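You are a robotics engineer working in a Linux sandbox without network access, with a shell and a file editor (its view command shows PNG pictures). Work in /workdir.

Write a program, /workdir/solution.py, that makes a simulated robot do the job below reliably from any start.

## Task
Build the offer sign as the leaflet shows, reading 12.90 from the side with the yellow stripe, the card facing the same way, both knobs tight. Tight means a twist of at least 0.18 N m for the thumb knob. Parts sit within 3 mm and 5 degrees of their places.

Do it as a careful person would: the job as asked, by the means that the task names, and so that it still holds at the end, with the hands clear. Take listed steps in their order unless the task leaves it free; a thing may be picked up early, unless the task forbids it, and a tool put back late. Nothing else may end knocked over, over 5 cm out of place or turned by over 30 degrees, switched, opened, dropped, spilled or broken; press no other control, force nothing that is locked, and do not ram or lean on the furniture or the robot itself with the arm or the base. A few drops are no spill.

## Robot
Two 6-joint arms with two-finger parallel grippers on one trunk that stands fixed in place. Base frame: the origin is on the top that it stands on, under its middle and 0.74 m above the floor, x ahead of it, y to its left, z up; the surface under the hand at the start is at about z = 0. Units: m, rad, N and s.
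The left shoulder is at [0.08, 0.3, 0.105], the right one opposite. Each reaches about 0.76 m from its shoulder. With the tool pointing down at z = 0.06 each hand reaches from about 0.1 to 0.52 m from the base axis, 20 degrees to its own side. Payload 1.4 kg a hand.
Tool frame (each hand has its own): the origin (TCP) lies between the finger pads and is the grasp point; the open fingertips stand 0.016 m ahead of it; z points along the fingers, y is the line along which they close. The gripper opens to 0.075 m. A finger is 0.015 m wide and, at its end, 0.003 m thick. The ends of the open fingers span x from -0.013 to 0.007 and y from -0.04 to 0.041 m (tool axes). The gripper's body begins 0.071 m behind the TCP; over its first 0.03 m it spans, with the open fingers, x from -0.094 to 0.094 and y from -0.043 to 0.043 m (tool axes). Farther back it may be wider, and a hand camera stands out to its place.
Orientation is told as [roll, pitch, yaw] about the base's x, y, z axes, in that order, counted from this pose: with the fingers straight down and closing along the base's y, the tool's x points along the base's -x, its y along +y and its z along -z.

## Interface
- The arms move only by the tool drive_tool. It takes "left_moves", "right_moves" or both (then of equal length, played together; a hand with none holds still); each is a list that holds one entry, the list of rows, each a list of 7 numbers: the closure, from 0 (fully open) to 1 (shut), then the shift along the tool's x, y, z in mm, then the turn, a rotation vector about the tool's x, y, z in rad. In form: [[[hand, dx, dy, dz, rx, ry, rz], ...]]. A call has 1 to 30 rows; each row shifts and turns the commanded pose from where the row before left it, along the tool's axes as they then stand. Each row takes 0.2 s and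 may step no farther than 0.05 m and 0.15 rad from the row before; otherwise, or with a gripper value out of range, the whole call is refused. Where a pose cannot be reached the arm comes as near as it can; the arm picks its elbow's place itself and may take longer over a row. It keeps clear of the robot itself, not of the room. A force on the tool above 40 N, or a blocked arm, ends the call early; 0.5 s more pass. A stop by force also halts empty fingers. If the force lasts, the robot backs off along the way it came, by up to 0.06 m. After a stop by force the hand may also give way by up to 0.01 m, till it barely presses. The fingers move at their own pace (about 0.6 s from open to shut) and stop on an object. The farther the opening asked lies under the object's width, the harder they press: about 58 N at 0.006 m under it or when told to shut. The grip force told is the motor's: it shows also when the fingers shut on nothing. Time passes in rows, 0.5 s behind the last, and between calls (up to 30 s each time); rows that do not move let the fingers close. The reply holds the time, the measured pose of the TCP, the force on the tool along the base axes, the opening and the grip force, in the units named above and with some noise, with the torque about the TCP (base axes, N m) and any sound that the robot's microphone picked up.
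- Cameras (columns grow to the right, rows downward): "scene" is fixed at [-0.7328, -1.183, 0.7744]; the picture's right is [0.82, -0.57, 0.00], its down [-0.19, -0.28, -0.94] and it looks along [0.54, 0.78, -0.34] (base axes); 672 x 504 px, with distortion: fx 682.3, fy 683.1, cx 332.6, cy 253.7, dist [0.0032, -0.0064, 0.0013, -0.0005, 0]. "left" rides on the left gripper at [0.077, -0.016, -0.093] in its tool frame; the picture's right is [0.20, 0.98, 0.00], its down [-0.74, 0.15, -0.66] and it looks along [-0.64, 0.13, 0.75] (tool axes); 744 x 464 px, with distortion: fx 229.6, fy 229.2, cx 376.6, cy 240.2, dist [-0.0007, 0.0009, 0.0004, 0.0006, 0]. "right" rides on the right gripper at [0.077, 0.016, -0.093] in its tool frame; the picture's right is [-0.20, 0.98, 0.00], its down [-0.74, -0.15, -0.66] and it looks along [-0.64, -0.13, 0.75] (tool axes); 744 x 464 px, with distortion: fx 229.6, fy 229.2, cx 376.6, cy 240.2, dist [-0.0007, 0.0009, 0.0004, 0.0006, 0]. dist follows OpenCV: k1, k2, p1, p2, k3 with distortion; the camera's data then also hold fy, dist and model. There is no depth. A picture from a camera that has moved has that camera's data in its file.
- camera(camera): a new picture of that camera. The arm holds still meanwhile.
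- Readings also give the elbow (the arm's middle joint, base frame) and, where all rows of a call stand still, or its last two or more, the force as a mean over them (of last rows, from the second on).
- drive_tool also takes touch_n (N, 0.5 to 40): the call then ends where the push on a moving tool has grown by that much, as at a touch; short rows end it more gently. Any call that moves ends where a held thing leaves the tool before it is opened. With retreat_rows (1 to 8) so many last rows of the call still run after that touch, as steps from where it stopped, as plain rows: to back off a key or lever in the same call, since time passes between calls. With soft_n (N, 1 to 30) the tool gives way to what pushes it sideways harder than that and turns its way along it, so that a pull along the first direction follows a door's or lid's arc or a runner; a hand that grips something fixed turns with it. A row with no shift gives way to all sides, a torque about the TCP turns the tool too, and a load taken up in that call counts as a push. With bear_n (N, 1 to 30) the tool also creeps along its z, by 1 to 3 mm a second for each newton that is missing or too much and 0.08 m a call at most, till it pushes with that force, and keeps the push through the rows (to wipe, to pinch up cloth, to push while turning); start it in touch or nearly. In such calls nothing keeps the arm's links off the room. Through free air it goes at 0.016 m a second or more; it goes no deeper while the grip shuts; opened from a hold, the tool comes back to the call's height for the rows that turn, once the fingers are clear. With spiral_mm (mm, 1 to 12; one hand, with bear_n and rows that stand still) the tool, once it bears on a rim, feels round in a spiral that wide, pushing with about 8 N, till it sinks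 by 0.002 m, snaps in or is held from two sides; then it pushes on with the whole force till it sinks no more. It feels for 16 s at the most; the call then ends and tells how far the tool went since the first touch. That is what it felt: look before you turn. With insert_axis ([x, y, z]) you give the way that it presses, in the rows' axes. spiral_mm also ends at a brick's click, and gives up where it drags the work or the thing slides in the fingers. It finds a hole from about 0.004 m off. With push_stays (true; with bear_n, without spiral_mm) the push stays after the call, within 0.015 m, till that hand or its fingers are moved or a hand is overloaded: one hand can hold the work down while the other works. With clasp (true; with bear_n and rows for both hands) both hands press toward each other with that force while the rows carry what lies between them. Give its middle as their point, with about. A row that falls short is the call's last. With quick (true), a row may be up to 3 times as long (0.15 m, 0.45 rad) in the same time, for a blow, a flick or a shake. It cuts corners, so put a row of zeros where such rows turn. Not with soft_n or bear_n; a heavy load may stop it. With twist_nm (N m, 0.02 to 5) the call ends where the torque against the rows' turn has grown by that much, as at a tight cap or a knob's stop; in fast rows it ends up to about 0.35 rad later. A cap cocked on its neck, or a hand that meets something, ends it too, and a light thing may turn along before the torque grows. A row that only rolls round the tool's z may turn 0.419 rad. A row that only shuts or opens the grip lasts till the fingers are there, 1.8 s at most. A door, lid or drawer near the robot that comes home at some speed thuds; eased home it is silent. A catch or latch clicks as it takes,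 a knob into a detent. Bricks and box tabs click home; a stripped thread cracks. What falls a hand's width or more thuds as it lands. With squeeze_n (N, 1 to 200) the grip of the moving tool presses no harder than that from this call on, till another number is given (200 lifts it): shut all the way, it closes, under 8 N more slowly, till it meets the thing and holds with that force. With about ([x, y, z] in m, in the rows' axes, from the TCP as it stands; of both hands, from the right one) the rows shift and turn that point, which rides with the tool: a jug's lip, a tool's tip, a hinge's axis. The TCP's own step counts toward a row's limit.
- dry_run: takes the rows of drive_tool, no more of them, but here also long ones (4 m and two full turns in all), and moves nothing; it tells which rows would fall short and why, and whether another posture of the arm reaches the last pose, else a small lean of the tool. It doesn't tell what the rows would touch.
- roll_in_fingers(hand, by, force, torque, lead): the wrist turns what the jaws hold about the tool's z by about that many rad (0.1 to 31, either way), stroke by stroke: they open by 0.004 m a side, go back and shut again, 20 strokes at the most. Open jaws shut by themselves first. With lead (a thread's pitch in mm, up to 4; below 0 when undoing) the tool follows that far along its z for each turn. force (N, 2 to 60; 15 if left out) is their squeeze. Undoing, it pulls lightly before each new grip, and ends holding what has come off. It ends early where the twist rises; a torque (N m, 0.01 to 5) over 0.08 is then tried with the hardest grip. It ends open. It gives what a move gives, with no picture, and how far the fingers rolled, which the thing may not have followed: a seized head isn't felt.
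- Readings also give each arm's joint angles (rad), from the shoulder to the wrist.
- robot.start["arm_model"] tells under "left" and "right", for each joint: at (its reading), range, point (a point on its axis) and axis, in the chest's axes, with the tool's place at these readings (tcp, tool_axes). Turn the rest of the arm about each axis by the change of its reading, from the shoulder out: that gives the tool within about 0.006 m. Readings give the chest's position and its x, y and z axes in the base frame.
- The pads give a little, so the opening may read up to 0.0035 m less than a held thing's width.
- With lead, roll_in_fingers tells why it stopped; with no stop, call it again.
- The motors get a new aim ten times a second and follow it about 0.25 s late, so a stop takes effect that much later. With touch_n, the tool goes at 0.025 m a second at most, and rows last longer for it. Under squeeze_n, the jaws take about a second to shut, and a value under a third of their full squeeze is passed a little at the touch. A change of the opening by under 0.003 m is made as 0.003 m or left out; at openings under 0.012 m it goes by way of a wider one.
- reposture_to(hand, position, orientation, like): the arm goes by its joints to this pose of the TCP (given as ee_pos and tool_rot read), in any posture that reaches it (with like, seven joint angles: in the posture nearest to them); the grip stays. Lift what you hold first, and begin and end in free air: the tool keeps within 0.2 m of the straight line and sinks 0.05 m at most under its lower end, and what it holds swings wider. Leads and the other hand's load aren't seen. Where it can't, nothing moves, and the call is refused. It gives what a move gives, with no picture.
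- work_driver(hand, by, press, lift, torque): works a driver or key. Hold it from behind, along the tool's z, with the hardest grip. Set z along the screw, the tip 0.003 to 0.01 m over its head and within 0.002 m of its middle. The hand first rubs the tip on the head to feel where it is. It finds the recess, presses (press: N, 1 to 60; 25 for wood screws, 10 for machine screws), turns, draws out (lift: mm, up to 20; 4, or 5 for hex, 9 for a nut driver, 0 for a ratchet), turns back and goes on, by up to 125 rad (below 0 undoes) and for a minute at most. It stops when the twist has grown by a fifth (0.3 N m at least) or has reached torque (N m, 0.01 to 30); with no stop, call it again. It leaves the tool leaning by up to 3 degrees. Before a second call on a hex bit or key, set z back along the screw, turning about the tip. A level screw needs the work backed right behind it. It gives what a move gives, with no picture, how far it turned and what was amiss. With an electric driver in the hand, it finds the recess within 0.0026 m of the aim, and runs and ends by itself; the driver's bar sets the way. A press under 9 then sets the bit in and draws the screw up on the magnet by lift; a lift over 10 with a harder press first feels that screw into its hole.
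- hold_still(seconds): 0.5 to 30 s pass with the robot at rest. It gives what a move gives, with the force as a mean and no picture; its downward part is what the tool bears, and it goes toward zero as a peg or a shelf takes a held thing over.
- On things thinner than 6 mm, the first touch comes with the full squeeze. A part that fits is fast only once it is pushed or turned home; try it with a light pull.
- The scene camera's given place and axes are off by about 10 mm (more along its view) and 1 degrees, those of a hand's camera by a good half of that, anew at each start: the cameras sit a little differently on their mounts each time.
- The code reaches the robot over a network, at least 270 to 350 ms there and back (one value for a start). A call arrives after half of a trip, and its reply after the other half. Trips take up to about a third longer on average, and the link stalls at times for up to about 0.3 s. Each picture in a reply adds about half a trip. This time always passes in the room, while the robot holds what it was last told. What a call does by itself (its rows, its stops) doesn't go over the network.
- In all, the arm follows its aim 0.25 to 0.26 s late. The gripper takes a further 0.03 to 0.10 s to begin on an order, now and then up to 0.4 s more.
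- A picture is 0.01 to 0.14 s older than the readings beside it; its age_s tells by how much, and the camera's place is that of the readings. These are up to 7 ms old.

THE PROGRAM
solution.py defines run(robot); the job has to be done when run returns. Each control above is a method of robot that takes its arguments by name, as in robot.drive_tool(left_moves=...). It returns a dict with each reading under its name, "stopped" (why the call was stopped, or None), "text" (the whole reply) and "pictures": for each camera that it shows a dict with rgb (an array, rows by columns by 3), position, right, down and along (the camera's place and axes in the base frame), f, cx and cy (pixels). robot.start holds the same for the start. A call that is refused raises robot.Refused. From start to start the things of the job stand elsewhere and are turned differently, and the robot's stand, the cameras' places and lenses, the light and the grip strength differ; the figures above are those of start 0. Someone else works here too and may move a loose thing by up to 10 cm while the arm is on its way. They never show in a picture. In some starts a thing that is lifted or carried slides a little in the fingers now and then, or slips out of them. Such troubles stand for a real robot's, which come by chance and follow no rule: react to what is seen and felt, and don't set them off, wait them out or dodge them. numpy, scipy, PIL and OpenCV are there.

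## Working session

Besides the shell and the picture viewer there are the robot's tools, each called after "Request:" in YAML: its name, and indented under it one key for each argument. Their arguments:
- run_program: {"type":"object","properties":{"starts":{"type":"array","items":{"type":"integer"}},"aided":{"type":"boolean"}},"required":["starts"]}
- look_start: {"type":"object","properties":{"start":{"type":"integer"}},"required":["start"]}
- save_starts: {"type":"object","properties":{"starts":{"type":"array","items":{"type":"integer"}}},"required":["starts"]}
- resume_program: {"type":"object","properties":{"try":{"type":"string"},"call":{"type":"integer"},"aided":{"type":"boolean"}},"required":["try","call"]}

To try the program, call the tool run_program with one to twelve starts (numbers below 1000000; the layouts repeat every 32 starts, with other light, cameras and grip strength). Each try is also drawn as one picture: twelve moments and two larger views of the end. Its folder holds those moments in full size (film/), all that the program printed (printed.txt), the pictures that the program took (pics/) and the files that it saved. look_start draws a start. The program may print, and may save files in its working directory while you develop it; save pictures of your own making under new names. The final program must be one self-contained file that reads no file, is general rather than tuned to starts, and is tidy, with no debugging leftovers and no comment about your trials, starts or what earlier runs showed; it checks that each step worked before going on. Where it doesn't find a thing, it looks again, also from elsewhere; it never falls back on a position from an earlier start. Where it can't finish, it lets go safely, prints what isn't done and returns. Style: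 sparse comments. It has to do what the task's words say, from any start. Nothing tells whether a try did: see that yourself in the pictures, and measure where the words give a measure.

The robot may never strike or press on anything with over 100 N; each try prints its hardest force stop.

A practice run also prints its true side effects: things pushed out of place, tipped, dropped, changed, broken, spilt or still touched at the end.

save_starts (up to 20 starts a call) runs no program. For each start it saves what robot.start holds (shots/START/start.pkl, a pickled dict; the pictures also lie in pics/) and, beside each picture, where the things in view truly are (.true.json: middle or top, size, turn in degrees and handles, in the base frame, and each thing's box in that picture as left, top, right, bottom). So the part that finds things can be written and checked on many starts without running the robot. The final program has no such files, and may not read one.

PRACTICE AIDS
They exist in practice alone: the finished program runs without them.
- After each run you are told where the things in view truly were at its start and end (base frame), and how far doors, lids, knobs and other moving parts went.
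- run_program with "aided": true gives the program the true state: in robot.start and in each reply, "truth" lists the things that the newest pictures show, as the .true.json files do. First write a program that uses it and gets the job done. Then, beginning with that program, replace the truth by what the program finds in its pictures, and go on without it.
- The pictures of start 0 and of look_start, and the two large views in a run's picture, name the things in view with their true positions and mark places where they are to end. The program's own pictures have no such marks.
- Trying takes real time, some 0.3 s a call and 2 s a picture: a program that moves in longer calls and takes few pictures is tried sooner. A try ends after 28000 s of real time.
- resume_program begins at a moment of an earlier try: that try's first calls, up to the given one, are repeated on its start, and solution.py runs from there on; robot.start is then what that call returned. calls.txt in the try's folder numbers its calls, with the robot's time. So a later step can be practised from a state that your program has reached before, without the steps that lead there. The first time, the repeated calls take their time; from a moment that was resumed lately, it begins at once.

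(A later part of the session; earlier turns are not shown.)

```bash
cd /workdir && cat src/h_plan.py src/i_drive.py
```

```text
# ---------------------------------------------------------------- keeping clear

# The walls and the neighbouring kit, and what is assumed until the table has been looked over,
# all in the frame of the sign's base.
SURROUNDINGS = [block((-2, 2), (0.48, 1.5), (-0.1, 1)), block((-2, -0.87), (-1, 1), (-0.1, 1)),
                block((0.585, 1.6), (-0.08, 0.5), (-0.1, 0.08)), block((0.75, 1.6), (0.2, 0.5), (-0.1, 0.27))]
UNSEEN = [block((-0.8, 0.8), (-0.12, 0.5), (-0.1, 0.165)), block((-0.3, 0.8), (0.26, 0.5), (-0.1, 0.26))]
SHOULDERS = [block((0.01, 0.11), (y - 0.05, y + 0.05), (0.03, 0.16)) for y in (0.3, -0.3)]
LEVERS = np.array([0.4, 0.4, 0.35, 0.22, 0.2, 0.13])
LOW_THINGS = block((-1, 1), (-1, 1), (-0.1, 0.045))
ROOMY = 0.035
PARK = np.array([1.0, -0.45, 1.4, 1.3, 0, 0])


def mirrored(arm, q):
    """A posture of the left arm, as this arm takes it."""
    return q * [arm.side, 1, 1, 1, arm.side, arm.side]


def gaps_to_boxes(centres, radii, boxes):
    """How far each ball stays from all boxes, up to ROOMY."""
    points, radii = centres.reshape(-1, 3), np.broadcast_to(radii, centres.shape[:-1]).ravel()
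    order, gaps = np.argsort(points[:, 2] - radii), np.full(len(points), ROOMY)
    points, radii = points[order], radii[order]
    lowest, reach = points[:, 2] - radii - ROOMY, radii.max() + ROOMY
    low, high = points.min(0) - reach, points.max(0) + reach
    for T, half in boxes:
        extent = abs(axes(T)) @ half
        if (pos(T) + extent > low).all() and (pos(T) - extent < high).all():
            n = np.searchsorted(lowest, T[2, 3] + extent[2])
            outside = abs((points[:n] - pos(T)) @ axes(T)) - half
            depth = np.minimum(np.maximum(np.maximum(outside[:, 0], outside[:, 1]), outside[:, 2]), 0)
            gaps[:n] = np.minimum(gaps[:n], norm(np.maximum(outside, 0)) + depth - radii[:n])
    return gaps[np.argsort(order)].reshape(centres.shape[:-1])


def gaps_to_balls(centres, radii, others, other_radii):
    square = ((centres ** 2).sum(-1)[..., None] + (others ** 2).sum(-1)[..., None, :]
              - 2 * centres @ others.swapaxes(-1, -2))
    return (np.sqrt(np.maximum(square, 0)) - other_radii).min(-1) - radii


def posture_pool(arm):
    """Random postures in which the hand is ahead of the robot and points downward."""
    pool = []
    for q in RNG.uniform([-2, -0.9, 0.5, -1.2, -1.3, -1.95], [2, 1.6, 2.7, 1.47, 1.3, 1.95], (25, 10000, 6)):
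        tool = shifted(chain(q)[2], arm.home)
        pool.append(q[(tool[:, 2, 3] > 0.06) & (tool[:, 2, 3] < 0.42) & (tool[:, 2, 2] < -0.2) & (tool[:, 0, 3] > 0)])
    return np.vstack(pool)[:25000]


class Planner(Sight):
    """Works out postures and paths that keep the arms clear of everything known."""

    def __init__(self):
        super().__init__()
        self.base = self.add("base", BASE)
        self.unseen = UNSEEN
        self.pools = {arm: posture_pool(arm) for arm in self.arms}
        self.windows = {}

    def other(self, arm):
        return self.arms[arm is self.arms[0]]

    def obstacles(self, skip=()):
        if self.base.T is None:
            return list(FIXTURES)
        return self.boxes(skip) + SHOULDERS + [(self.base.T @ T, half) for T, half in SURROUNDINGS + self.unseen]

    def clearance(self, arm, q, gap, boxes, load=None, working=False, alone=False):
        """The narrowest gap for each posture; load is a carried thing's points in the tool's frame.

        At work the fingers' gaps count for more than they are. Alone, the other arm is taken to be parked.
        """
        if not len(q):
            return np.zeros(0)
        if len(q) > 400:
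            gap = np.broadcast_to(gap, len(q))
            return np.concatenate([self.clearance(arm, q[k], gap[k], boxes, load, working, alone)
                                   for k in np.array_split(np.arange(len(q)), len(q) // 300 + 1)])
        centres, radii = arm.balls(q, gap)
        fingers = 2 * len(FINGER)
        radii = radii + np.r_[np.zeros(fingers + len(PALM)), np.full(LIMB_BALLS, 0.006)]
        upper, upper_radii = centres[:, -LIMB_BALLS:][:, :4], radii[-LIMB_BALLS:][:4]
        hand = np.arange(len(radii) - LIMB_BALLS)
        if load is not None:
            centres = np.concatenate([apply(arm.tool(q), load), centres], 1)
            radii, hand = np.r_[np.zeros(len(load)), radii], np.arange(len(hand) + len(load))
        rest = np.r_[hand, len(hand) + np.arange(2, LIMB_BALLS)]
        around, below = gaps_to_boxes(centres[:, rest], radii[rest], boxes), centres[:, rest, 2] - radii[rest]
        if working:
            around[:, :fingers] *= 2.2
            below[:, :fingers] *= 6
        gaps = np.minimum(np.minimum(around, below).min(1),
                          gaps_to_balls(centres[:, hand[::3]], radii[hand[::3]], upper, upper_radii).min(1))
        other = self.other(arm)
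        balls, sizes = other.balls(mirrored(other, PARK) if alone else other.q, other.gap)
        near = ((centres > balls.min(0) - 0.14) & (centres < balls.max(0) + 0.14)).all(-1).any(1)
        if near.any():
            kept = np.r_[0:fingers:4, fingers:len(sizes)]
            balls, sizes = balls[kept], sizes[kept]
            if other.held and not alone:
                carried = apply(other.tool(), self.load_of(other))[::2]
                balls, sizes = np.vstack([balls, carried]), np.r_[sizes, np.zeros(len(carried))]
            gaps[near] = np.minimum(gaps[near], gaps_to_balls(centres[near], radii, balls, sizes).min(1) - 0.015)
        return gaps

    def load_of(self, arm):
        return apply(arm.held.T, arm.held.shape.rim) if arm.held else None

    def route(self, arm, goal):
        """Corners of a joint path from the arm's posture to goal, found by growing a tree from either end."""
        boxes, load, ends = self.obstacles([arm.held]), self.load_of(arm), np.array([arm.goal, goal])
        levers = LEVERS + (0 if load is None else norm(load).max() / 2)
        clear = partial(self.clearance, arm, gap=max(arm.gap, FULL_GAP * (1 - arm.closure)), boxes=boxes, load=load)
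        if not within_limits(goal, 0):
            raise Trouble(f"out of the {arm.name} arm's reach")
        if clear(ends, boxes=[LOW_THINGS]).min() > 0.014:
            boxes.append(LOW_THINGS)
        room = clear(ends)

        def lengths(a, b):
            return norm((a[:, None] - b) * levers)

        def free_share(a, b):
            counts = (norm((b - a) * levers) / 0.012).astype(int) + 2
            which = np.repeat(np.arange(len(b)), counts)
            t = np.concatenate([np.arange(1, count + 1) / count for count in counts])
            q = b[which] + (1 - t[:, None]) * (a - b)[which]
            blocked = clear(q) < np.minimum((room + 0.15 * lengths(q, ends)).min(1) - 0.002, margin)
            shares = np.ones(len(b))
            np.minimum.at(shares, which[blocked], (t - 1 / counts[which])[blocked])
            return shares

        def straightened(path):
            path, corners = np.array(path), []
            while len(path) > 1:
                path = path[1 + max(np.flatnonzero(free_share(path[0], path[1:]) == 1), default=0):]
                corners.append(path[0])
            return corners

        trees = [[[end]] for end in ends]
        for attempt in range(200):
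            margin, side = np.interp(attempt, [8, 70], [0.028, 0.012]), attempt % 2
            nodes, others = (np.array([path[-1] for path in trees[k]]) for k in (side, 1 - side))
            gaps = lengths(nodes[-30:], others)
            k = gaps.min(1).argsort()[:6]
            pairs = np.c_[k + len(nodes) - len(gaps), gaps.argmin(1)[k]]
            for a, b in pairs[free_share(nodes[pairs[:, 0]], others[pairs[:, 1]]) == 1][:1]:
                return straightened((trees[side][a] + trees[1 - side][b][::-1])[::1 - 2 * side])
            origins = nodes[RNG.integers(len(nodes), size=24)]
            tools, steps = arm.tool(origins[:8]), RNG.uniform(0, 0.08, (2, 8, 1))
            targets = np.vstack([arm.solve(shifted(tools, steps[0] * EZ - steps[1] * tools[:, :3, 2])),
                                 origins[8:] + 0.35 * RNG.normal(size=(16, 6)), RNG.choice(self.pools[arm], 6),
                                 mirrored(arm, PARK)])
            targets = targets[within_limits(targets)]
            gaps = lengths(targets, nodes)
            parents = gaps.argmin(1)
            steps = (targets - nodes[parents]) * np.minimum(0.15 / (gaps.min(1) + 1e-6), 1)[:, None]
            shares = free_share(nodes[parents], nodes[parents] + steps)
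            trees[side] += [trees[side][k] + [nodes[k] + share * step]
                            for k, share, step in zip(parents, shares, steps) if share > 0.3]
        raise Trouble(f"no free way for the {arm.name} arm")

    def viewpoint(self, arm, points, merit, skip=(), taboo=()):
        """The posture from which the arm's camera sees points best, and its worth; taboo are further boxes.

        merit turns what shows (postures by points) and the rays from the points to the camera into a worth.
        """
        pool, picture = RNG.permutation(self.pools[arm])[:2500000 // len(points)], self.windows[arm]

        def view(q):
            cameras = arm.tool(q) @ arm.lens()
            shown = picture.lookup(picture.window, picture.pixels(apply(inv(cameras), points)))
            return shown, pos(cameras)[:, None] - points, q

        def worth(shown, rays, q):
            return merit(shown, rays, q) - 0.06 * norm((q - arm.goal) * LEVERS)

        pool = pool[np.argsort(-np.concatenate([worth(*view(q)) for q in np.array_split(pool, 16)]))]
        boxes, load, free = self.obstacles([arm.held]) + list(taboo), self.load_of(arm), []
        for q in np.array_split(pool[:3000], 15):
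            if len(free) < 60:
                free += list(q[self.clearance(arm, q, FULL_GAP, boxes, load) > 0.03])
        if not free:
            return arm.goal, -np.inf
        shown, rays, q = view(np.array(free[:80]))
        boxes, other = self.boxes([*skip, arm.held]), self.other(arm)
        own, sizes = arm.balls(q, FULL_GAP)
        for row, eye, centres in zip(shown, rays[:, 0] + points[0], own):
            balls = np.vstack([np.c_[centres, sizes][-LIMB_BALLS:], np.column_stack(other.balls(other.q, other.gap))])
            row *= ~(behind(eye, points, boxes, 0.001) | behind_balls(eye, points, balls))
        worths = worth(shown, rays, q)
        return q[worths.argmax()], worths.max()
# ---------------------------------------------------------------- driving

def rows_through(q):
    poses = chain(q)[2]
    steps = inv(poses[:-1]) @ poses[1:]
    return np.c_[pos(steps) / MM, log_rot(axes(steps))]


class Driver:
    """Sends joint paths as rows, leading each joint by the lag that its friction causes."""

    def __init__(self, robot, arms):
        self.robot, self.arms, self.reply = robot, arms, None
        self.take(robot.hold_still(seconds=1.5))
        self.tool_from_camera = {arm: inv(camera_told(robot.camera(camera=arm.name)["pictures"][arm.name]))
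                                 @ pose_told(self.reply, arm.name) for arm in arms}

    def take(self, reply):
        self.reply = reply
        for arm in self.arms:
            arm.read(reply)
        return reply

    def picture(self, arm):
        shot = self.robot.camera(camera=arm.name)["pictures"][arm.name]
        arm.read_pose(camera_told(shot) @ self.tool_from_camera[arm])
        return Picture(arm, self.arms, shot)

    def anchor(self, arm, aim):
        """Rows only add to the commanded pose, and one that falls short offsets it; this sets it outright."""
        for q in (aim, arm.q):
            T = shifted(chain(q)[2], arm.home)
            like = np.insert(q * [-arm.side, 1, 1, 1, arm.side, arm.side] + [0, 0, 0, 0, np.pi / 2, 0], 2, 0)
            angles = Rotation.from_matrix(axes(T) @ DOWN).as_euler("xyz")
            with suppress(self.robot.Refused):
                self.take(self.robot.reposture_to(hand=arm.name, position=pos(T).tolist(),
                                                  orientation=angles.tolist(), like=like.tolist()))
                break
        arm.aim, arm.goal, arm.lean = q.copy(), arm.q.copy(), np.zeros(6)

    def send(self, arm, aims, rest=2, **options):
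        path = [arm.aim]
        for aim in np.clip([*aims] + [aims[-1]] * rest, LOW + 0.004, HIGH - 0.004):
            for count in itertools.count(1):
                rows = rows_through(np.linspace(path[-1], aim, count + 1))
                if norm(rows[:, :3]).max() < 49 and norm(rows[:, 3:]).max() < 0.148:
                    break
            path += list(np.linspace(path[-1], aim, count + 1)[1:])
        for part in np.array_split(path[1:], -(-len(path[1:]) // 30)):
            rows = np.c_[np.full(len(part), arm.closure), rows_through(np.vstack([arm.aim, part]))].round(9)
            try:
                stopped = self.take(self.robot.drive_tool(**{arm.name + "_moves": [rows.tolist()]}, **options))["stopped"]
                arm.aim = part[-1]
            except self.robot.Refused as refusal:
                stopped = refusal
            if stopped or arm.has_lost():
                self.anchor(arm, arm.q)
                raise Astray(arm.held) if arm.has_lost() else Trouble(f"the {arm.name} arm stopped: {stopped}")
            if "out of reach" in self.reply["text"]:
                self.anchor(arm, arm.q)

    def follow(self, arm, goals, push=None, rest=2, **options):
        """Take the joints through goals. With push, a lead for their aims, the hand is meant to touch."""
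        aims, start, end = [], arm.q, goals[-1]
        busy = abs(np.array(goals) - start).max(0) > 0.0015
        for goal in goals:
            step = goal - arm.goal
            arm.lean = busy * np.where(abs(step) > 1e-4, np.sign(step), arm.lean)
            arm.way = np.clip(arm.way + busy * step / 0.002, -1, 1)
            aims.append(self.neutral(arm, goal) + arm.lean * arm.lag)
            arm.goal = goal
        self.send(arm, np.array(aims) + (0 if push is None else push), rest, **options)
        beyond = chain(arm.q)[2][2, 3] < chain(end)[2][2, 3]
        if push is None or beyond and not np.any(push):
            miss = np.clip(end - arm.q, -0.012, 0.012) * abs(arm.lean) * (abs(arm.q - start) > 0.002)
            arm.bias = np.clip(arm.bias + 0.4 * miss, -0.02, 0.02)
            arm.lag = np.clip(arm.lag + 0.25 * miss * arm.lean, 0.5 * FRICTION_LAG, 1.8 * FRICTION_LAG)
        arm.goal = arm.q.copy()

    def travel(self, arm, corners):
        if abs(corners[-1] - arm.q).max() > 0.5:
            self.anchor(arm, arm.q)
        goals, last = [], arm.goal
        for corner in corners:
            poses = chain(np.linspace(last, corner, 9))[2]
            steps = between(poses[:-1], poses[1:])
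            count = 3 + int(8 * max(norm(steps[:, :3]).max() / 0.04, norm(steps[:, 3:]).max() / 0.13))
            pace = np.minimum(np.minimum(np.arange(count), np.arange(count)[::-1]) * 0.45 + 0.25, 1)
            goals += list(last + (corner - last) * (pace.cumsum() / pace.sum())[:, None])
            last = corner
        self.follow(arm, goals)

    def rise(self, arm):
        """Straight up from wherever the hand is, pitching it only as far as the wrist needs."""
        T = chain(arm.q)[2]
        pitches = exp_rot(np.arange(0, 1.2, 0.03)[:, None] * -chain(arm.q)[1][1])
        goals = []
        for lift in np.arange(0.02, max(0.245 - T[2, 3], 0.03), 0.02):
            q = joint_angles(frame(pos(T) + lift * EZ, pitches @ axes(T)))
            goals += list(q[within_limits(q)][:1])
        self.anchor(arm, goals[0] if goals else arm.q)
        if goals:
            self.follow(arm, goals)

    def reach(self, arm, poses):
        """Joint goals that take the tool through poses."""
        way = np.clip(arm.way + (arm.solve(poses[-1], arm.way) - arm.q) / 0.002, -1, 1)
        goals = arm.solve(np.array(poses), way)
        if not within_limits(goals, -0.01).all():
            raise Trouble(f"out of the {arm.name} arm's reach")
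        return goals

    def line(self, arm, T, pace=0.004, push=None):
        """Straight to T, at so many metres a row."""
        start = arm.tool()
        step = between(start, T)
        count = int(max(norm(step[:3]), norm(step[3:]) / 8) / pace) + 2
        self.follow(arm, self.reach(arm, nudged(start, step * np.linspace(0, 1, count + 1)[1:, None])), push)

    def lead(self, arm, q, force, point):
        """How far the aims must lead for the hand to push with force at a point of the tool's frame."""
        return arm.jacobian(q).T @ np.r_[force, np.cross(apply(arm.tool(q), point), force)] / STIFFNESS

    def neutral(self, arm, q):
        """The aim that would hold the arm at q if its joints had no friction."""
        return q + arm.bias + (self.lead(arm, q, arm.held.shape.weight * EZ, pos(arm.held.T)) if arm.held else 0)

    def settle(self, arm, T, points, tolerance, tries=6):
        """Jog sticking joints with short pulses till points of the tool lie as they would at T."""
        extra = np.full(6, 0.005)
        for _ in range(tries):
            if norm(apply(arm.tool(), points) - apply(T, points)).max() < tolerance:
                return True
            goal, start = self.reach(arm, [T])[0], arm.q
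            way = np.sign(goal - start) * (abs(goal - start) > [0.001, 0.001, 0.001, 0.0015, 0.0015, 0.002])
            self.send(arm, self.neutral(arm, goal) + np.outer([1, 0], way * (arm.lag + extra)), rest=1)
            share = (arm.q - start) * way / np.maximum(abs(goal - start), 1e-4)
            extra += abs(way) * np.select([share < 0.3, share > 1.6], [0.003, -0.003], 0)
            arm.way = np.clip(arm.way + (arm.q - start) / 0.002, -1, 1)
            arm.goal, arm.lean = arm.q.copy(), np.zeros(6)
        return False

    def grip(self, arm, gap, squeeze=200):
        arm.closure, arm.lean = float(np.clip(1 - gap / FULL_GAP, 0, 1)), np.zeros(6)
        self.send(arm, [self.neutral(arm, arm.q)], rest=4 if gap else 8, squeeze_n=squeeze)
        arm.goal = arm.q.copy()
```

```bash
cd /workdir && cat src/k_grasp.py src/n_seats.py src/p_knobs.py
```

```text
# ---------------------------------------------------------------- choosing a grasp

TIP = np.array([0, 0, 0.016])
PAD = grid(np.linspace(-0.006, 0.006, 4), [0], np.linspace(0, 0.015, 5))
OPENING, TIGHTEST = 0.012, 0.005


class Grasps:
    """Poses of the tool in a part's frame, with the width between the fingers and a cost for each."""

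    def __init__(self, shape):
        found = []
        for face, (across, centre, half, tips) in enumerate(self.faces(shape)):
            spins = across @ rot(1, np.radians(np.arange(0, 360, 7.5))) @ DOWN
            turns = np.concatenate([spins, spins @ rot(2, np.pi)])
            for tip in centre + tips @ across.T:
                tools = frame(tip - turned(turns, TIP), turns)
                share = (abs((apply(tools, PAD) - centre) @ across) <= half).all(-1).mean(1)
                found += [(tools[k], 2 * half[1], 0.8 * (1 - share[k]) + 2.5 * norm(tip), 100 * face + k)
                          for k in np.flatnonzero(share > 0.4)]
        poses, widths, costs, kinds = map(np.array, zip(*found))
        boxes = [(frame(box[:3]), box[3:]) for box in shape.boxes]
        palm = np.vstack([PALM, PALM * [1, -1, 1, 1]])
        fits = gaps_to_boxes(apply(poses, palm[:, :3]), palm[:, 3], boxes).min(1) > 0.008
        self.poses, self.widths, self.costs, self.kinds = poses[fits], widths[fits], costs[fits], kinds[fits]

    def various(self, costs, count):
        """The cheapest grasps that differ in their direction."""
        order = np.argsort(costs)[:np.isfinite(costs).sum()]
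        return order[np.sort(np.unique(self.kinds[order], return_index=True)[1])][:count]

    @staticmethod
    def faces(shape):
        """Pairs of faces to pinch: their axes (y across), centre, half size and places for the fingertips."""
        centre, half = shape.boxes[0, :3], shape.boxes[0, 3:]
        if shape is KNOB:
            for across in rot(2, np.arange(12) * np.pi / 12):
                yield across, centre, np.array([0.014, 0.014, 0.0075]), grid([0], [0], [-0.005, -0.007])
        elif shape is POST:
            for across in rot(2, np.array([0, QUARTER])):
                yield across, centre, half, grid([-0.004, 0, 0.004], [0], np.arange(-0.025, 0.062, 0.017))
        elif shape is CARD:
            yield np.eye(3), centre, half, grid(np.arange(-4, 5) * 0.017, [0], [0.017, 0.004, -0.01])
        elif shape.size[0] > 0.1:
            yield np.eye(3), centre, half, grid(np.linspace(-0.11, 0.11, 21), [0], np.array([3.2, 5, 7]) * MM - half[2])
        else:
            heights = [-0.012, -0.002, 0.007, 0.013]
            yield np.eye(3), centre, half, grid(spaced(2 * half[0], 0.009, 1), [0], heights)
            yield rot(2, QUARTER), centre, half[[1, 0, 2]], grid([-0.003, 0, 0.003], [0], heights)


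@cache
def grasps_of(shape):
    return Grasps(shape)


Plan = namedtuple("Plan", "cost arm grasp width seat")
LIFT = np.array([0.028 * EZ, 0 * EZ])


class Seat:
    """Where a part is let go, in the frame of what bears it, and the offsets by which it gets there."""

    def __init__(self, bearer, local, path=LIFT, cost=0, final=True):
        self.bearer, self.local, self.path, self.cost, self.final = bearer, local, np.array(path), cost, final

    def place(self):
        return self.bearer.T @ self.local

    def poses(self):
        return self.bearer.T @ shifted(self.local, self.path)


def lifted(T):
    return np.array([shifted(T, lift) for lift in LIFT])


class Grasper(Reader):
    """Finds grasps that serve both where a part is and where it has to go."""

    def hold_costs(self, arm, thing, path, among=slice(None)):
        """What it costs to hold a thing with each of the grasps all along a path; inf if it can't be."""
        grasps, boxes = grasps_of(thing.shape), self.obstacles([thing])
        poses, widths = (inv(thing.T)[None], arm.gap) if thing.arm else (grasps.poses[among], grasps.widths[among])
        tools = path[..., None, :, :] @ poses
        widths = np.broadcast_to(widths, tools.shape[1:-2]).ravel()
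        stages = tools.reshape(len(path), -1, 4, 4)
        costs = np.where(stages[0, :, 2, 2] > 0.05, np.inf, 0)
        for stage in stages:
            left = np.flatnonzero(costs < np.inf)
            costs[left[~within_limits(arm.solve(stage[left]))]] = np.inf
        for stage, opening in [(stages[-1], OPENING)] + [(stage, 0) for stage in stages]:
            left = np.flatnonzero(costs < np.inf)
            q = arm.solve(stage[left])
            room = self.clearance(arm, q, widths[left] + opening, boxes, working=True, alone=True)
            slack = np.minimum(np.minimum(q - LOW, HIGH - q).min(1), (q[:, 2] - ELBOW_BEND - 0.15) / 2)
            far = ramp(norm(pos(stage[left])[:, :2] - arm.home[:2]), 0.3, 0.7)
            cost = 1.5 * ramp(room, 0.02, TIGHTEST) ** 2 + ramp(slack, 0.25, 0.04) ** 2 + 0.6 * far
            costs[left] = np.where(room > TIGHTEST, np.maximum(costs[left], cost), np.inf)
        return costs.reshape(tools.shape[1:-2])

    def way_out(self, arm, thing, T, tool, gap, alone=True):
        """A tool pose clear of a thing at T, with a free straight way to it from the given one."""
        boxes = self.obstacles([thing]) + thing.boxes(T)
        along, back = tool[:3, 0], -tool[:3, 2]
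        clearance = partial(self.clearance, arm, gap=gap, boxes=boxes, alone=alone)
        least = min(TIGHTEST, clearance(arm.solve(tool[None]), working=True)[0] - 0.001)
        best = None, 0.007
        for way in (unit(EZ + back), back, EZ, unit(back + along), unit(back - along), along, -along):
            poses = shifted(tool, np.arange(1, 9)[:, None] * 0.01 * way)
            q = arm.solve(poses)
            count = np.cumprod(within_limits(q, 0.02)).sum()
            count = np.cumprod(clearance(q[:count], working=True) > least).sum()
            for pose, room in zip(poses, clearance(q[:count])):
                if room > best[1] + 0.001:
                    best = pose, room
                if room > 0.018:
                    return pose
        return best[0]

    def best_plan(self, thing, options):
        """The cheapest of (cost, arm, grasp's index, seat) whose approach and retreat are free too."""
        grasps = grasps_of(thing.shape)
        for cost, arm, k, seat in sorted(options, key=lambda option: option[0])[:60]:
            grasp, width = grasps.poses[k], grasps.widths[k]
            if cost < np.inf and all(self.way_out(arm, thing, T, T @ grasp, width + OPENING) is not None
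                                     for T in (thing.T, seat.poses()[-1])):
                return Plan(cost, arm, grasp, width, seat)
        return None

    def free_spots(self, thing, turns):
        """Poses in which a thing can be set down on the table, clear of all else."""
        places = grid(np.arange(0.08, 0.62, 0.035), np.arange(-0.7, 0.7, 0.035), [0])
        places = places[self.on_bench(places) & (np.minimum(*(norm(places - arm.home) for arm in self.arms)) < 0.5)]
        rests = RNG.choice(thing.shape.resting(turns.reshape(-1, 3, 3)), 2500)
        poses = frame(places[RNG.integers(len(places), size=2500)], rot(2, RNG.uniform(0, 2 * np.pi, 2500))) @ rests
        room = gaps_to_boxes(apply(poses, thing.shape.rim), 0, self.obstacles([thing])).min(1)
        return poses[room > 0.022][:500]

    def plan(self, thing, seats, by_table=False):
        """A plan that takes a thing to one of seats, or else one that sets it down to be grasped anew."""
        grasps = grasps_of(thing.shape)
        fetch = {arm: grasps.costs + self.hold_costs(arm, thing, lifted(thing.T)) for arm in self.arms}
        bring = {arm: np.array([seat.cost + self.hold_costs(arm, thing, seat.poses()) for seat in seats])
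                 for arm in self.arms}
        totals = {arm: fetch[arm] + bring[arm].min(0) for arm in self.arms}
        direct = self.best_plan(thing, [(totals[arm][k], arm, k, seats[bring[arm][:, k].argmin()])
                                        for arm in self.arms for k in np.argsort(totals[arm])[:60] if not by_table])
        floor = min((grasps.costs + costs).min() for costs in bring.values())
        if thing.shape in IN_HOLDER and thing.T[2, 2] > 0.9 or direct and direct.cost < floor + 1.3:
            return direct
        spots = self.free_spots(thing, UPRIGHT)
        onward = np.full(len(spots), np.inf)
        for arm in self.arms:
            costs = grasps.costs + bring[arm].min(0)
            among = grasps.various(costs, 10)
            ways = costs[among] + self.hold_costs(arm, thing, lifted(spots), among)
            onward = np.minimum(onward, ways.min(1, initial=np.inf))
        handy = np.argsort(onward)[:min(60, np.isfinite(onward).sum())]
        options = self.set_down_options(thing, fetch, spots[handy], 2 * onward[handy])
        if direct:
            return self.best_plan(thing, [o for o in options if o[0] + 0.5 < 2 * direct.cost]) or direct
        plan = self.best_plan(thing, options)
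        if plan is None and len(handy):
            turns = UPRIGHT if thing.T[2, 2] > 0.9 else rests_of(thing.shape)[:, None] @ HALF_TURNS
            spots, goal = self.free_spots(thing, turns)[:200], spots[handy[0]]
            plan = self.best_plan(thing, self.set_down_options(
                thing, fetch, spots, 6 * norm(pos(spots) - pos(goal)) + 3 * (1 - spots[:, 2, 2])))
        return plan

    def set_down_options(self, thing, fetch, spots, costs):
        seats, options = [Seat(self.base, inv(self.base.T) @ spot, final=False) for spot in spots], []
        for arm in self.arms:
            among = grasps_of(thing.shape).various(fetch[arm], 50)
            totals = costs[:, None] + fetch[arm][among] + self.hold_costs(arm, thing, lifted(spots), among)
            options += [(totals[i, k], arm, among[k], seats[i]) for i, k in np.argwhere(totals < np.inf)]
        return options
# ---------------------------------------------------------------- where the parts go

TILE_PLACES = dict(zip(PRICE, np.array([-63.5, -30, -3.5, 23.5, 60.5]) * MM))
FEET = {POST: 0.014, TILE_RAIL: 0.04, CARD_RAIL: 0.094, CARD: 0.105, TOP_RAIL: 0.162, KNOB: 0.179}
FEET.update(dict.fromkeys(TILES.values(), 0.048))
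SHOULDER, STUD_TOP, KNOB_HOME = 0.162, 0.184, 0.184


def place(shape, x=0, yaw=0):
    """A part's place in the frame of the base."""
    return frame((x, 0, FEET[shape] + (shape.size[2] - BASE.size[2]) / 2), rot(2, yaw))


def rises(*heights):
    return np.outer(heights, EZ)


def post_seats(base, x):
    return [Seat(base, place(POST, x, yaw), rises(0.03, 0.015, 0)) for yaw in np.arange(4) * QUARTER]


def rail_seats(base, shape, drops):
    heights = np.r_[STUD_TOP + np.array([0.007, -0.007]), SHOULDER - np.arange(0.007, 0.2, 0.025)]
    heights -= FEET[shape]
    return [Seat(base, place(shape, 0, yaw), rises(*heights[heights > drop + 0.004], drop), 25 * drop)
            for yaw in (0, np.pi) for drop in drops]


def tile_seats(rail, mark):
    """A tile comes down clear of its inner neighbour and closes up to it; the outer ones push the row together."""
    shape, x = TILES[mark], TILE_PLACES[mark]
    clear, push = 0.0045 * np.sign(x) * (mark != "."), -0.0015 * np.sign(x) * (mark in "10")
    path = [(clear, 0, 0.056), (clear, 0, 0.01), (push, 0, 0.01), (push / 2, 0, 0)]
    return [Seat(rail, inv(place(TILE_RAIL)) @ place(shape, x), path)]


def card_seats(rail):
    return [Seat(rail, inv(place(CARD_RAIL)) @ place(CARD), rises(0.014, 0))]


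def knob_seats(base, x):
    return [Seat(base, place(KNOB, x, yaw), rises(0.012, 0)) for yaw in np.arange(12) * np.pi / 6]


def holder_seats(holder, shape):
    return [Seat(holder, frame(spot, rot(2, yaw)), rises(0.03, 0.015, 0)) for spot in IN_HOLDER.get(shape, ())
            for yaw in np.arange(0, 4, 1 if shape is POST else 2) * QUARTER]
# ---------------------------------------------------------------- turning the knobs

KNOB_GAP, LIGHT_GRIP, TIGHT = 0.04, 8, 0.32
SINKING = np.array([0.5, 0.5, 0.6, 0, 0, 0]) * 1e-3


class Turner(Handler):
    """Runs a knob down with a grip that slips when it seats, then twists it tight by the wrist's torque."""

    def stroke_for(self, knob):
        """The arm, its grasp and the yaws of the longest clockwise stroke about the knob."""
        boxes, yaws, strokes = self.obstacles([knob]), np.arange(0, -4 * np.pi, -0.1), []
        for arm, tilt in itertools.product(self.arms, np.arange(-0.8, 0.81, 0.1)):
            grasp = frame(0.004 * EZ, rot(1, tilt) @ DOWN) @ frame(-0.009 * EZ)
            q = arm.solve(frame(pos(knob.T), rot(2, yaws)) @ grasp)
            free = within_limits(q, 0.08)
            free[free] = self.clearance(arm, q[free], KNOB_GAP, boxes, working=True, alone=True) > TIGHTEST
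            runs = np.split(np.arange(len(yaws)), np.flatnonzero(np.diff(free)) + 1)
            strokes += [(0.1 * len(run) - abs(tilt), arm, grasp, yaws[run]) for run in runs if free[run].sum() > 6]
        if not strokes:
            raise Failure("a knob is out of reach for turning")
        return max(strokes, key=lambda stroke: stroke[0])[1:]

    def twist(self, arm, knob, step):
        """Turn on about the knob in small steps, giving the wrist's torque about the upright after each."""
        start, centre = arm.tool(), frame(pos(knob.T))
        for k in itertools.count(1):
            goals = self.drive.reach(arm, [centre @ frame(R=rot(2, -step * k)) @ inv(centre) @ start])
            self.drive.follow(arm, goals, push=1e-9)
            arm.goal = goals[-1]
            yield self.drive.reply[arm.name + "_wrist_torque"][2]

    def twists_tight(self, arm, knob, idle, room):
        """Twist the firmly held knob for as long as it resists; whether it took the torque wanted."""
        last = 0
        for k, torque in zip(range(int(room / 0.04)), self.twist(arm, knob, 0.04)):
            note("twist", torque - idle, None)
            if min(torque - idle, last + 0.05) > TIGHT:
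                return True
            if k >= 3 and torque - idle < 0.08:
                break
            last = torque - idle
        return False

    def tighten(self, knob):
        (arm, grasp, yaws), drive = self.stroke_for(knob), self.drive
        note("stroke " + arm.name, [yaws[0], yaws[-1], grasp[2, 0]], knob)
        self.park(self.other(arm))
        drive.grip(arm, KNOB_GAP)
        knob.T = frame(pos(knob.T), rot(2, yaws[0]))
        self.approach(arm, knob, grasp)
        idle, tight = np.median(list(itertools.islice(self.twist(arm, knob, 0.04), 6))[2:]), False
        note("idle", idle, None)

        def tools(angles):
            return frame(pos(knob.T), rot(2, angles)) @ grasp

        drive.line(arm, tools(yaws[0]))
        for turns in np.arange(0, 11, (yaws[0] - yaws[-1]) / 2 / np.pi):
            self.loosen(knob, knob.scatter(SINKING))
            note("turn %.1f" % turns, self.look(arm)[knob], knob)
            drive.settle(arm, tools(yaws[0]), 0.009 * EZ[None], 0.0012, tries=2)
            firm = turns > 4 or knob.T[2, 3] < KNOB_HOME + 0.001
            drive.grip(arm, 0, 200 if firm else LIGHT_GRIP)
            if arm.gap < 0.02:
                drive.grip(arm, KNOB_GAP)
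                self.withdraw(arm, knob)
                raise Astray(knob)
            tight = firm and self.twists_tight(arm, knob, idle, min(yaws[0] - yaws[-1], 0.8))
            if tight:
                break
            goals = drive.reach(arm, tools(yaws[2 * firm:]))
            drive.follow(arm, goals, np.array([drive.lead(arm, q, -3 * EZ, TIP) for q in goals]), squeeze_n=LIGHT_GRIP)
            drive.grip(arm, KNOB_GAP)
            drive.follow(arm, drive.reach(arm, tools(yaws[::-1])))
        drive.grip(arm, KNOB_GAP)
        self.withdraw(arm, knob)
        self.loosen(knob, knob.scatter(SINKING))
        note("turned", self.look(arm)[knob], knob)
        if not tight or knob.T[2, 3] > KNOB_HOME + 0.003:
            raise Trouble("the knob does not tighten")
```

```bash
cd /workdir && cat src/m_handle.py dev/common.py dev/r_all.py tools/build.py; nproc; free -g
```

```text
# ---------------------------------------------------------------- picking up and putting down

IN_HAND = np.array([1.5, 0.3, 1.5, 10, 30, 10]) * 1e-3
SLIDING = np.array([6, 0.3, 6, 15, 130, 15]) * 1e-3
SEATED = np.array([1, 0.7, 1, 10, 5, 10]) * 1e-3
UNSEATED = np.array([2, 2, 4, 40, 25, 25]) * 1e-3
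PADS = frame(TIP)


def foot_points(shape):
    return grid([-0.5, 0.5], [0], [-0.5]) * shape.size


class Handler(Grasper):
    """Takes parts up and brings them to their seats, guided by the cameras."""

    def __init__(self, robot):
        super().__init__(robot)
        self.built, self.trusted, self.unread = set(), set(), set()

    def stand_off(self, arm, T, lift):
        """A posture that keeps the tool by about lift above T."""
        inward = unit((arm.home - pos(T)) * [1, 1, 0])
        ways = np.array([EZ, EZ + 0.5 * inward, EZ + inward, 0.6 * EZ, 0.6 * EZ + inward, 0.3 * EZ])
        q = arm.solve(shifted(T, lift * ways))
        q = q[within_limits(q)]
        q = q[self.clearance(arm, q, arm.gap, self.obstacles([arm.held]), self.load_of(arm)) > 0.015]
        return q[0] if len(q) else arm.solve(T)

    def loose_things(self):
        return [thing for thing in self.known() if not thing.arm and thing.T[2, 3] < 0.03
                and thing not in (self.base, self.leaflet, *self.built, *self.stowed)]

    def check_table(self, arm, target):
        """Look whether the target, and the loose things about it, are still in their places."""
        loose = [thing for thing in self.loose_things()
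                 if norm(pos(thing.T) - pos(target.T)) < 0.13 + thing.shape.size[0] / 2]
        for thing in loose:
            thing.slack = thing.scatter(ON_TABLE)
        shares = self.look(arm)
        note("check", [-1 if shares[thing] is None else shares[thing] for thing in [target] + loose], target)
        for thing in loose:
            thing.slack = None
        for thing in loose:
            if shares[thing] is not None and shares[thing] < (0.35 if thing is target else 0.2):
                if thing not in self.trusted:
                    raise Astray(thing)

    def approach(self, arm, thing, grasp):
        """Bring the open fingers around a thing, looking at it on the way."""
        def entry():
            T = self.way_out(arm, thing, thing.T, thing.T @ grasp, arm.gap)
            if T is None:
                raise Trouble(f"no way in to the {thing.name}")
            return T

        self.go(arm, self.stand_off(arm, entry(), max(0.075 - apply(entry(), TIP)[2], 0.03)))
        self.check_table(arm, thing)
        self.go(arm, arm.solve(entry()))
        self.check_table(arm, thing)
        self.drive.line(arm, thing.T @ grasp, push=0)

    def fetch(self, thing, plan):
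        arm, drive = plan.arm, self.drive
        self.park(self.other(arm))
        drive.grip(arm, plan.width + OPENING)
        self.approach(arm, thing, plan.grasp)
        note("at", self.look(arm)[thing], thing)
        drive.settle(arm, thing.T @ plan.grasp, TIP[None], 0.0012, tries=3)
        drive.grip(arm, 0, 30 if thing in (self.card, *self.tiles) else 200)
        note("gap", arm.gap, None)
        if not max(plan.width - 0.005, plan.width / 3) < arm.gap < plan.width + 0.003:
            drive.grip(arm, max(plan.width, arm.gap) + OPENING)
            self.withdraw(arm, thing)
            raise Astray(thing)
        slip = between(PADS, inv(arm.tool()) @ thing.T @ plan.grasp @ PADS) * [1, 0, 1, 0, 1, 0]
        self.put(thing, nudged(PADS, slip) @ inv(plan.grasp @ PADS), IN_HAND, arm, TIP)
        arm.held, arm.held_gap, thing.slack = thing, arm.gap, thing.scatter(SLIDING, TIP)
        self.stowed = [each for each in self.stowed if each is not thing]
        drive.line(arm, shifted(arm.tool(), LIFT[0]))
        note("lifted", self.look(arm)[thing], thing)

    def watch(self, arm, seat):
        """Bring the other arm's camera to where it sees the held thing meet its seat, across this arm's view."""
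        thing, watcher = arm.held, self.other(arm)
        corners = grid([-0.5, 0, 0.5], [-0.5, 0.5], [-0.5, 0, 0.5]) * (thing.shape.size + 0.004)
        points = np.vstack([apply(thing.pose(), corners), *apply(seat.poses()[[0, 1]], corners[::3] + 0.004 * EZ)])
        own_ray = unit(pos(arm.tool() @ arm.lens()) - points.mean(0))

        def merit(shown, rays, q):
            ray = rays.mean(1)
            return (3.5 * shown.mean(1) * ramp(norm(ray), 0.75, 0.2) * (0.3 + 0.7 * norm(np.cross(unit(ray), own_ray)))
                    * ramp(unit(ray)[:, 2], 1.2, 0.7) * ramp(pos(watcher.tool(q))[:, 2], 0.04, 0.16))

        centres, radii = arm.balls(self.drive.reach(arm, seat.poses()[[0, -1]] @ inv(thing.T)), FULL_GAP)
        taboo = [(frame(centre), np.full(3, radius))
                 for balls in centres for centre, radius in zip(balls, radii) if radius > 0.015]
        q, worth = self.viewpoint(watcher, points, merit, [thing], taboo)
        note("watch", worth, None)
        if worth > 0.3:
            self.visit(watcher, q)

    def look_with_both(self, arm, thing):
        """The best share of a thing's edges that either camera finds. One that is let go may jump only till it is seen."""
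        shares = []
        if thing.arm:
            self.loosen(thing, thing.scatter(IN_HAND / 2, TIP))
        for each in (self.other(arm), arm):
            shares.append(self.look(each)[thing] or 0)
            if shares[-1] > 0.75 and not thing.arm:
                thing.slack = None
        note("both", shares, thing)
        return max(shares)

    def align(self, arm, seat):
        thing = arm.held
        points = foot_points(thing.shape)
        for _ in range(4):
            self.look_with_both(arm, thing)
            T = seat.poses()[0]
            if norm((apply(thing.pose(), points) - apply(T, points)) * [1, 1, 0.3]).max() < 0.0009:
                break
            self.drive.settle(arm, T @ inv(thing.T), apply(thing.T, points), 0.0007)

    def above(self, arm, T):
        """How far the held thing's foot is above where it would be at T."""
        points = foot_points(arm.held.shape)
        return (apply(arm.held.pose(), points) - apply(T, points))[:, 2].mean()

    def wiggle(self, arm, T, radius, depth=0.004):
        """Circle the held thing about its place, bearing down lightly, so that it drops in where it fits."""
        thing = arm.held
        level = shifted(T, (self.above(arm, T) - depth) * EZ)
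        angles = np.arange(29) * np.pi / 4 + RNG.uniform(0, 2 * np.pi)
        size = np.interp(np.arange(29), [0, 20, 24, 28], [0.2, 1, 1, 0]) * radius
        moves = np.zeros((29, 6))
        moves[:, :3] = size[:, None] * rot(2, angles)[..., 0] * [0.5 if thing in self.tiles else 1, 1, 1] @ axes(T).T
        moves[:, 5] = size * np.sin(0.37 * angles) * min(1 / thing.shape.size[0], 12)
        self.drive.follow(arm, self.drive.reach(arm, nudged(level, moves) @ inv(thing.T)), push=0, rest=1)

    def lower(self, arm, seat):
        thing = arm.held
        for k in range(1, len(seat.path)):
            T = seat.poses()[k]
            self.drive.line(arm, shifted(T, -0.002 * EZ * (seat.path[k, 2] == 0)) @ inv(thing.T), 0.002, push=0)
            if seat.path[k, 0] != seat.path[k - 1, 0] and seat.path[k, 2] > 0:
                self.drive.settle(arm, T @ inv(thing.T), apply(thing.T, foot_points(thing.shape)), 0.0012, tries=3)
            note("down %.3f" % seat.path[k][2], self.above(arm, T), thing)
            for radius in (0.002, 0.0035, 0.005, None):
                if self.above(arm, T) < 0.003:
                    break
                if radius is None:
                    raise Trouble(f"the {thing.name} does not go in")
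                self.wiggle(arm, T, radius)
                note(" wiggled", self.above(arm, T), thing)

    def back_out(self, arm, seat):
        """Lift the held thing straight off a seat that it is on."""
        way = pos(seat.poses()[0]) - pos(arm.held.pose())
        if norm(way[:2]) < 0.015 and way[2] > 0.002:
            self.drive.line(arm, shifted(arm.tool(), way[2] * EZ), 0.003, push=0)

    def withdraw(self, arm, thing):
        T = self.way_out(arm, thing, thing.T, arm.tool(), arm.gap, alone=False)
        self.drive.line(arm, shifted(arm.tool(), -0.025 * arm.tool()[:3, 2]) if T is None else T)

    def release(self, arm, T, spread):
        thing, arm.held = arm.held, None
        self.put(thing, T, spread)
        self.drive.grip(arm, arm.gap + OPENING + 0.002)
        self.withdraw(arm, thing)

    def insert(self, arm, seat):
        """Put the held thing into its seat, let go, and see that it has stayed there."""
        thing = arm.held
        self.back_out(arm, seat)
        self.go(arm, self.stand_off(arm, seat.poses()[0] @ inv(thing.T), 0.025))
        self.watch(arm, seat)
        self.look_with_both(arm, thing)
        self.go(arm, self.drive.reach(arm, [seat.poses()[0] @ inv(thing.T)])[0])
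        self.align(arm, seat)
        self.lower(arm, seat)
        along = apply(inv(seat.place()), pos(thing.pose())) * EX if thing in self.tiles else np.zeros(3)
        self.release(arm, seat.place() @ frame(along), SEATED)
        for tile in self.built.intersection(self.tiles) if thing in self.tiles else ():
            self.loosen(tile, np.outer(*2 * [np.r_[0.0015 * tile.T[:3, 0], 0, 0, 0]]))
        thing.slack = thing.scatter(UNSEATED)
        share = self.look_with_both(arm, thing)
        thing.slack = None
        if share < 0.45:
            raise Astray(thing)

    def set_down(self, arm, seat):
        thing = arm.held
        self.go(arm, self.stand_off(arm, seat.poses()[0] @ inv(thing.T), 0.02))
        note("over", self.look(arm)[thing], thing)
        self.go(arm, self.drive.reach(arm, [seat.poses()[0] @ inv(thing.T)])[0])
        self.drive.line(arm, shifted(seat.place(), -0.002 * EZ) @ inv(thing.T), 0.003, push=0)
        self.release(arm, seat.place(), ON_TABLE)
        self.check_table(arm, thing)
import pickle, time, io, os, sys, traceback
NAMES={'sign base':'base','post holder':'holder','sign post':'post','offer card':'card','thumb knob':'knob','offer sign leaflet':'leaflet'}
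def tname(n): return NAMES.get(n,'tile' if n.endswith('tile') else n)
class Rec:
    """counts calls, keeps the truth"""
    def __init__(self, robot):
        self._r=robot; self.start=robot.start; self.Refused=robot.Refused; self.n=0; self.log=[]; self.truth={}; self.last=robot.start
        self._t(robot.start)
    def _t(self,r):
        for t in r.get('truth') or []:
            for k in [k for k,o in self.truth.items() if k[0]==t['name'] and (t['name'] not in('sign post','thumb knob') or np.linalg.norm(np.subtract(o['centre'],t['centre']))<0.02)]: del self.truth[k]
            self.truth[(t['name'],tuple(t['centre']))]=t
        if r.get('truth') is not None: self.now=r['truth']
    def __getattr__(self,n):
        f=getattr(self._r,n)
        def g(**kw):
            try: r=f(**kw)
            except self.Refused as e:
                print('REFUSED',n,e);raise
            self.n+=1;self._t(r)
            if n!='camera': self.last=r
            if r.get('stopped'): print('STOP',self.n,r['stopped'])
            odd=[l for l in r.get('text','').split('\n') if any(w in l for w in('reach','sound','hear','short','clear of'))]
            if odd: print('ODD',self.n,odd)
            return r
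        return g
def shapes():
    out={k:v for k,v in globals().items() if isinstance(v,Shape)};out.update({'T'+k:v for k,v in TILES.items()});return out
class Pk(pickle.Pickler):
    def persistent_id(self,o):
        if isinstance(o,Shape): return ('shape',[k for k,v in shapes().items() if v is o][0])
        if isinstance(o,Rec): return ('robot',0)
        if isinstance(o,type) and globals().get(o.__name__) is o and o.__module__==Shape.__module__: return ('cls',o.__name__)
        return None
class Upk(pickle.Unpickler):
    robot=None
    def persistent_load(self,p): return shapes()[p[1]] if p[0]=='shape' else globals()[p[1]] if p[0]=='cls' else self.robot
def dump(job,name,keep=None):
    j=copy.copy(job);j.pools={}
    def slim(p):
        p=copy.copy(p)
        for k in('colours','free','window'): p.__dict__.pop(k,None)
        return p
    j.pictures=[slim(p) for p in (job.pictures if keep is None else job.pictures[-keep:])];j.windows={a:slim(p) for a,p in job.windows.items()}
    j.truth=list(job.drive.robot.truth.values());j.call=job.drive.robot.n
    with open(name,'wb') as f: Pk(f).dump(j)
def restore(name,robot=None):
    u=Upk(open(name,'rb'));u.robot=robot;j=u.load();j.pools={a:posture_pool(a) for a in j.arms}
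    if robot is not None: robot.n=j.call;j.drive.take(robot.start)
    return j
def tpose(t): return frame(t['centre'],rot(2,np.radians(t['yaw'])))
def same(x,t):
    n=tname(t['name'])
    return x.name==n or n=='tile' and len(x.name)==6 and x.name[:5]=='tile '
def compare(job,truth):
    tb=[t for t in truth if t['name']=='sign base'][0];G=tpose(tb)@inv(job.base.T);out=[]
    for t in truth:
        c=[x for x in job.things if same(x,t)]
        if not c: continue
        c=[x for x in c if x.T is not None]
        if not c: out.append((t['name'],None));continue
        x=min(c,key=lambda x:norm(pos(G@x.pose())-t['centre']));P=G@x.pose()
        out.append((t['name'],(pos(P)-t['centre'])/MM,np.degrees(wrap(yaw_of(P)-np.radians(t['yaw']))),x))
    return out
def faults(job,truth):
    bad=[]
    for n,e,*r in compare(job,truth):
        if e is None or norm(e)>(4 if 'leaf' not in n else 45): bad.append((n,None if e is None else np.round(e).tolist()))
        elif tname(n)=='tile' and len(r[1].name)==6 and MARK[n.split()[1]] in PRICE and (r[1].name[-1]!=MARK[n.split()[1]] or abs(r[0])>12): bad.append((n,r[1].name,round(r[0])))
        elif tname(n)=='card' and abs(r[0])>12: bad.append((n,round(r[0])))
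    return bad
JOB=[None];TILT=[0];LOG=[None]
def say(*a):
    if LOG[0] is None: LOG[0]=open('log.txt','w')
    print(*a,file=LOG[0],flush=True)
def r1(v,k=1000): return np.round(np.asarray(v,float)*k,1).tolist()
def truth_of(job,thing):
    """true pose (yaw only) in the belief's frame, from the newest reply that listed it"""
    rob=job.drive.robot;tr=list(rob.truth.values());tb=[t for t in tr if t['name']=='sign base']
    if not tb: return None
    G=job.base.T@inv(tpose(tb[0]));P=thing.pose()
    c=[t for t in getattr(rob,'now',[]) if same(thing,t)]
    if not c: return None
    t=min(c,key=lambda t:norm(pos(G@tpose(t))-pos(P)));T=G@tpose(t);TILT[0]=t.get('tilt')
    return T if norm(pos(T)-pos(P))<0.05 else None
def note(what,val,thing):
    job=JOB[0]
    if job is None: return print(what,val)
    s='%4d %s %s'%(job.drive.robot.n,what,np.round(val,4) if val is not None else None)
    if thing is not None and thing.T is not None:
        B=inv(job.base.T);P=B@thing.pose();T=truth_of(job,thing)
        s+=' %s bel %s tilt %s yaw %.1f'%(thing.name,r1(pos(P)+[0,0,.018]),r1(P[:2,2]),np.degrees(yaw_of(P)))
        if T is not None: s+=' err %s %.1f t%s'%(r1(pos(P)-pos(B@T)),np.degrees(wrap(yaw_of(P)-yaw_of(B@T),QUARTER)),TILT[0])
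    say(s)
def resume(path,robot,cls):
    robot=Rec(robot);job=restore(path,robot);job.__class__=cls;JOB[0]=job
    for t in job.truth: robot.truth[(t['name'],tuple(t['centre']))]=t
    return robot,job
def fix_gauge(job):
    job.correct(np.eye(len(job.cov))[job.base.slots],1e10*np.eye(6),np.zeros(6))
MARK=dict(one='1',two='2',nine='9',zero='0',three='3',six='6',point='.')
def true_tiles(job):
    tr=list(job.drive.robot.truth.values());G=job.base.T@inv(tpose([t for t in tr if t['name']=='sign base'][0]));out={}
    for t in tr:
        if tname(t['name'])=='tile':
            m=MARK[t['name'].split()[1]];T=G@tpose(t);x=min(job.tiles,key=lambda x:norm(pos(x.T)-pos(T)));x.shape=TILES[m];job.put(x,T);out[m]=x
    return out
def install(job,thing,seats):
    for _ in range(4):
        plan=job.plan(thing,seats);arm,seat=plan.arm,plan.seat;t=seat.poses()[-1]@plan.grasp
        say('PLAN',thing.name,arm.name,round(plan.cost,2),'w',plan.width,'final',seat.final,'tilt',int(np.degrees(np.arccos(-t[2,2]))*np.sign(t[2,0]+1e-9)),r1(apply(plan.grasp,TIP)))
        job.fetch(thing,plan)
        if seat.final:
            job.hover(arm,seat);job.lower(arm,seat);job.release(arm,seat.bearer.T@seat.local);note('watched',job.look(job.other(arm))[thing],thing);return
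        job.go(arm,arm.solve(seat.poses()[0]@inv(thing.T)));note('over',job.look(arm)[thing],thing)
        job.drive.line(arm,shifted(seat.poses()[-1],-0.002*EZ)@inv(thing.T),push=0);note('set',None,thing)
        job.release(arm,seat.poses()[-1]);job.put(thing,seat.poses()[-1]);note('again',job.look(arm)[thing],thing)
def drive_steps(job,robot,first=0):
    t0=time.process_time();steps=job.steps()
    try:
        for k,(name,step) in enumerate(steps):
            if k<first: continue
            say('=====',name,'call',robot.n,'cpu',round(time.process_time()-t0),'clock',robot.last.get('clock'))
            step();dump(job,'s%d.pkl'%k,None if k==0 else 3)
            if k==0: print('BAD',faults(job,list(robot.truth.values())))
        print('DONE')
    except Exception as e:
        print('FAILED in',name,repr(e));say(traceback.format_exc());dump(job,'fail.pkl')
    try: job.clear_hands()
    except Exception as e: print('clear',repr(e));say(traceback.format_exc())
    import resource
    print('cpu',round(time.process_time()-t0),'calls',robot.n,'rss',resource.getrusage(0).ru_maxrss//1024)
def run(robot):
    robot=Rec(robot);job=JOB[0]=Builder(robot);drive_steps(job,robot)
import glob,sys,os
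def source(extra=()):
    return '\n\n'.join(open(f).read().rstrip('\n')+'\n' for f in sorted(glob.glob('/workdir/src/[a-z]*.py'))+list(extra))
def load(extra=()):
    """build the library as module 'sol'"""
    os.makedirs('/tmp/b',exist_ok=True);p='/tmp/b/sol%d.py'%os.getpid();open(p,'w').write(source(extra))
    import importlib.util
    sp=importlib.util.spec_from_file_location('sol',p);m=importlib.util.module_from_spec(sp);sys.modules['sol']=m;sp.loader.exec_module(m)
    import numpy as np;np.set_printoptions(precision=4,suppress=True,linewidth=170)
    return m
if __name__=='__main__':
    open('/workdir/solution.py','w').write(source(sys.argv[1:]))
2
               total        used        free      shared  buff/cache   available
Mem:               3           0           3           0           0           3
Swap:              0           0           0
```

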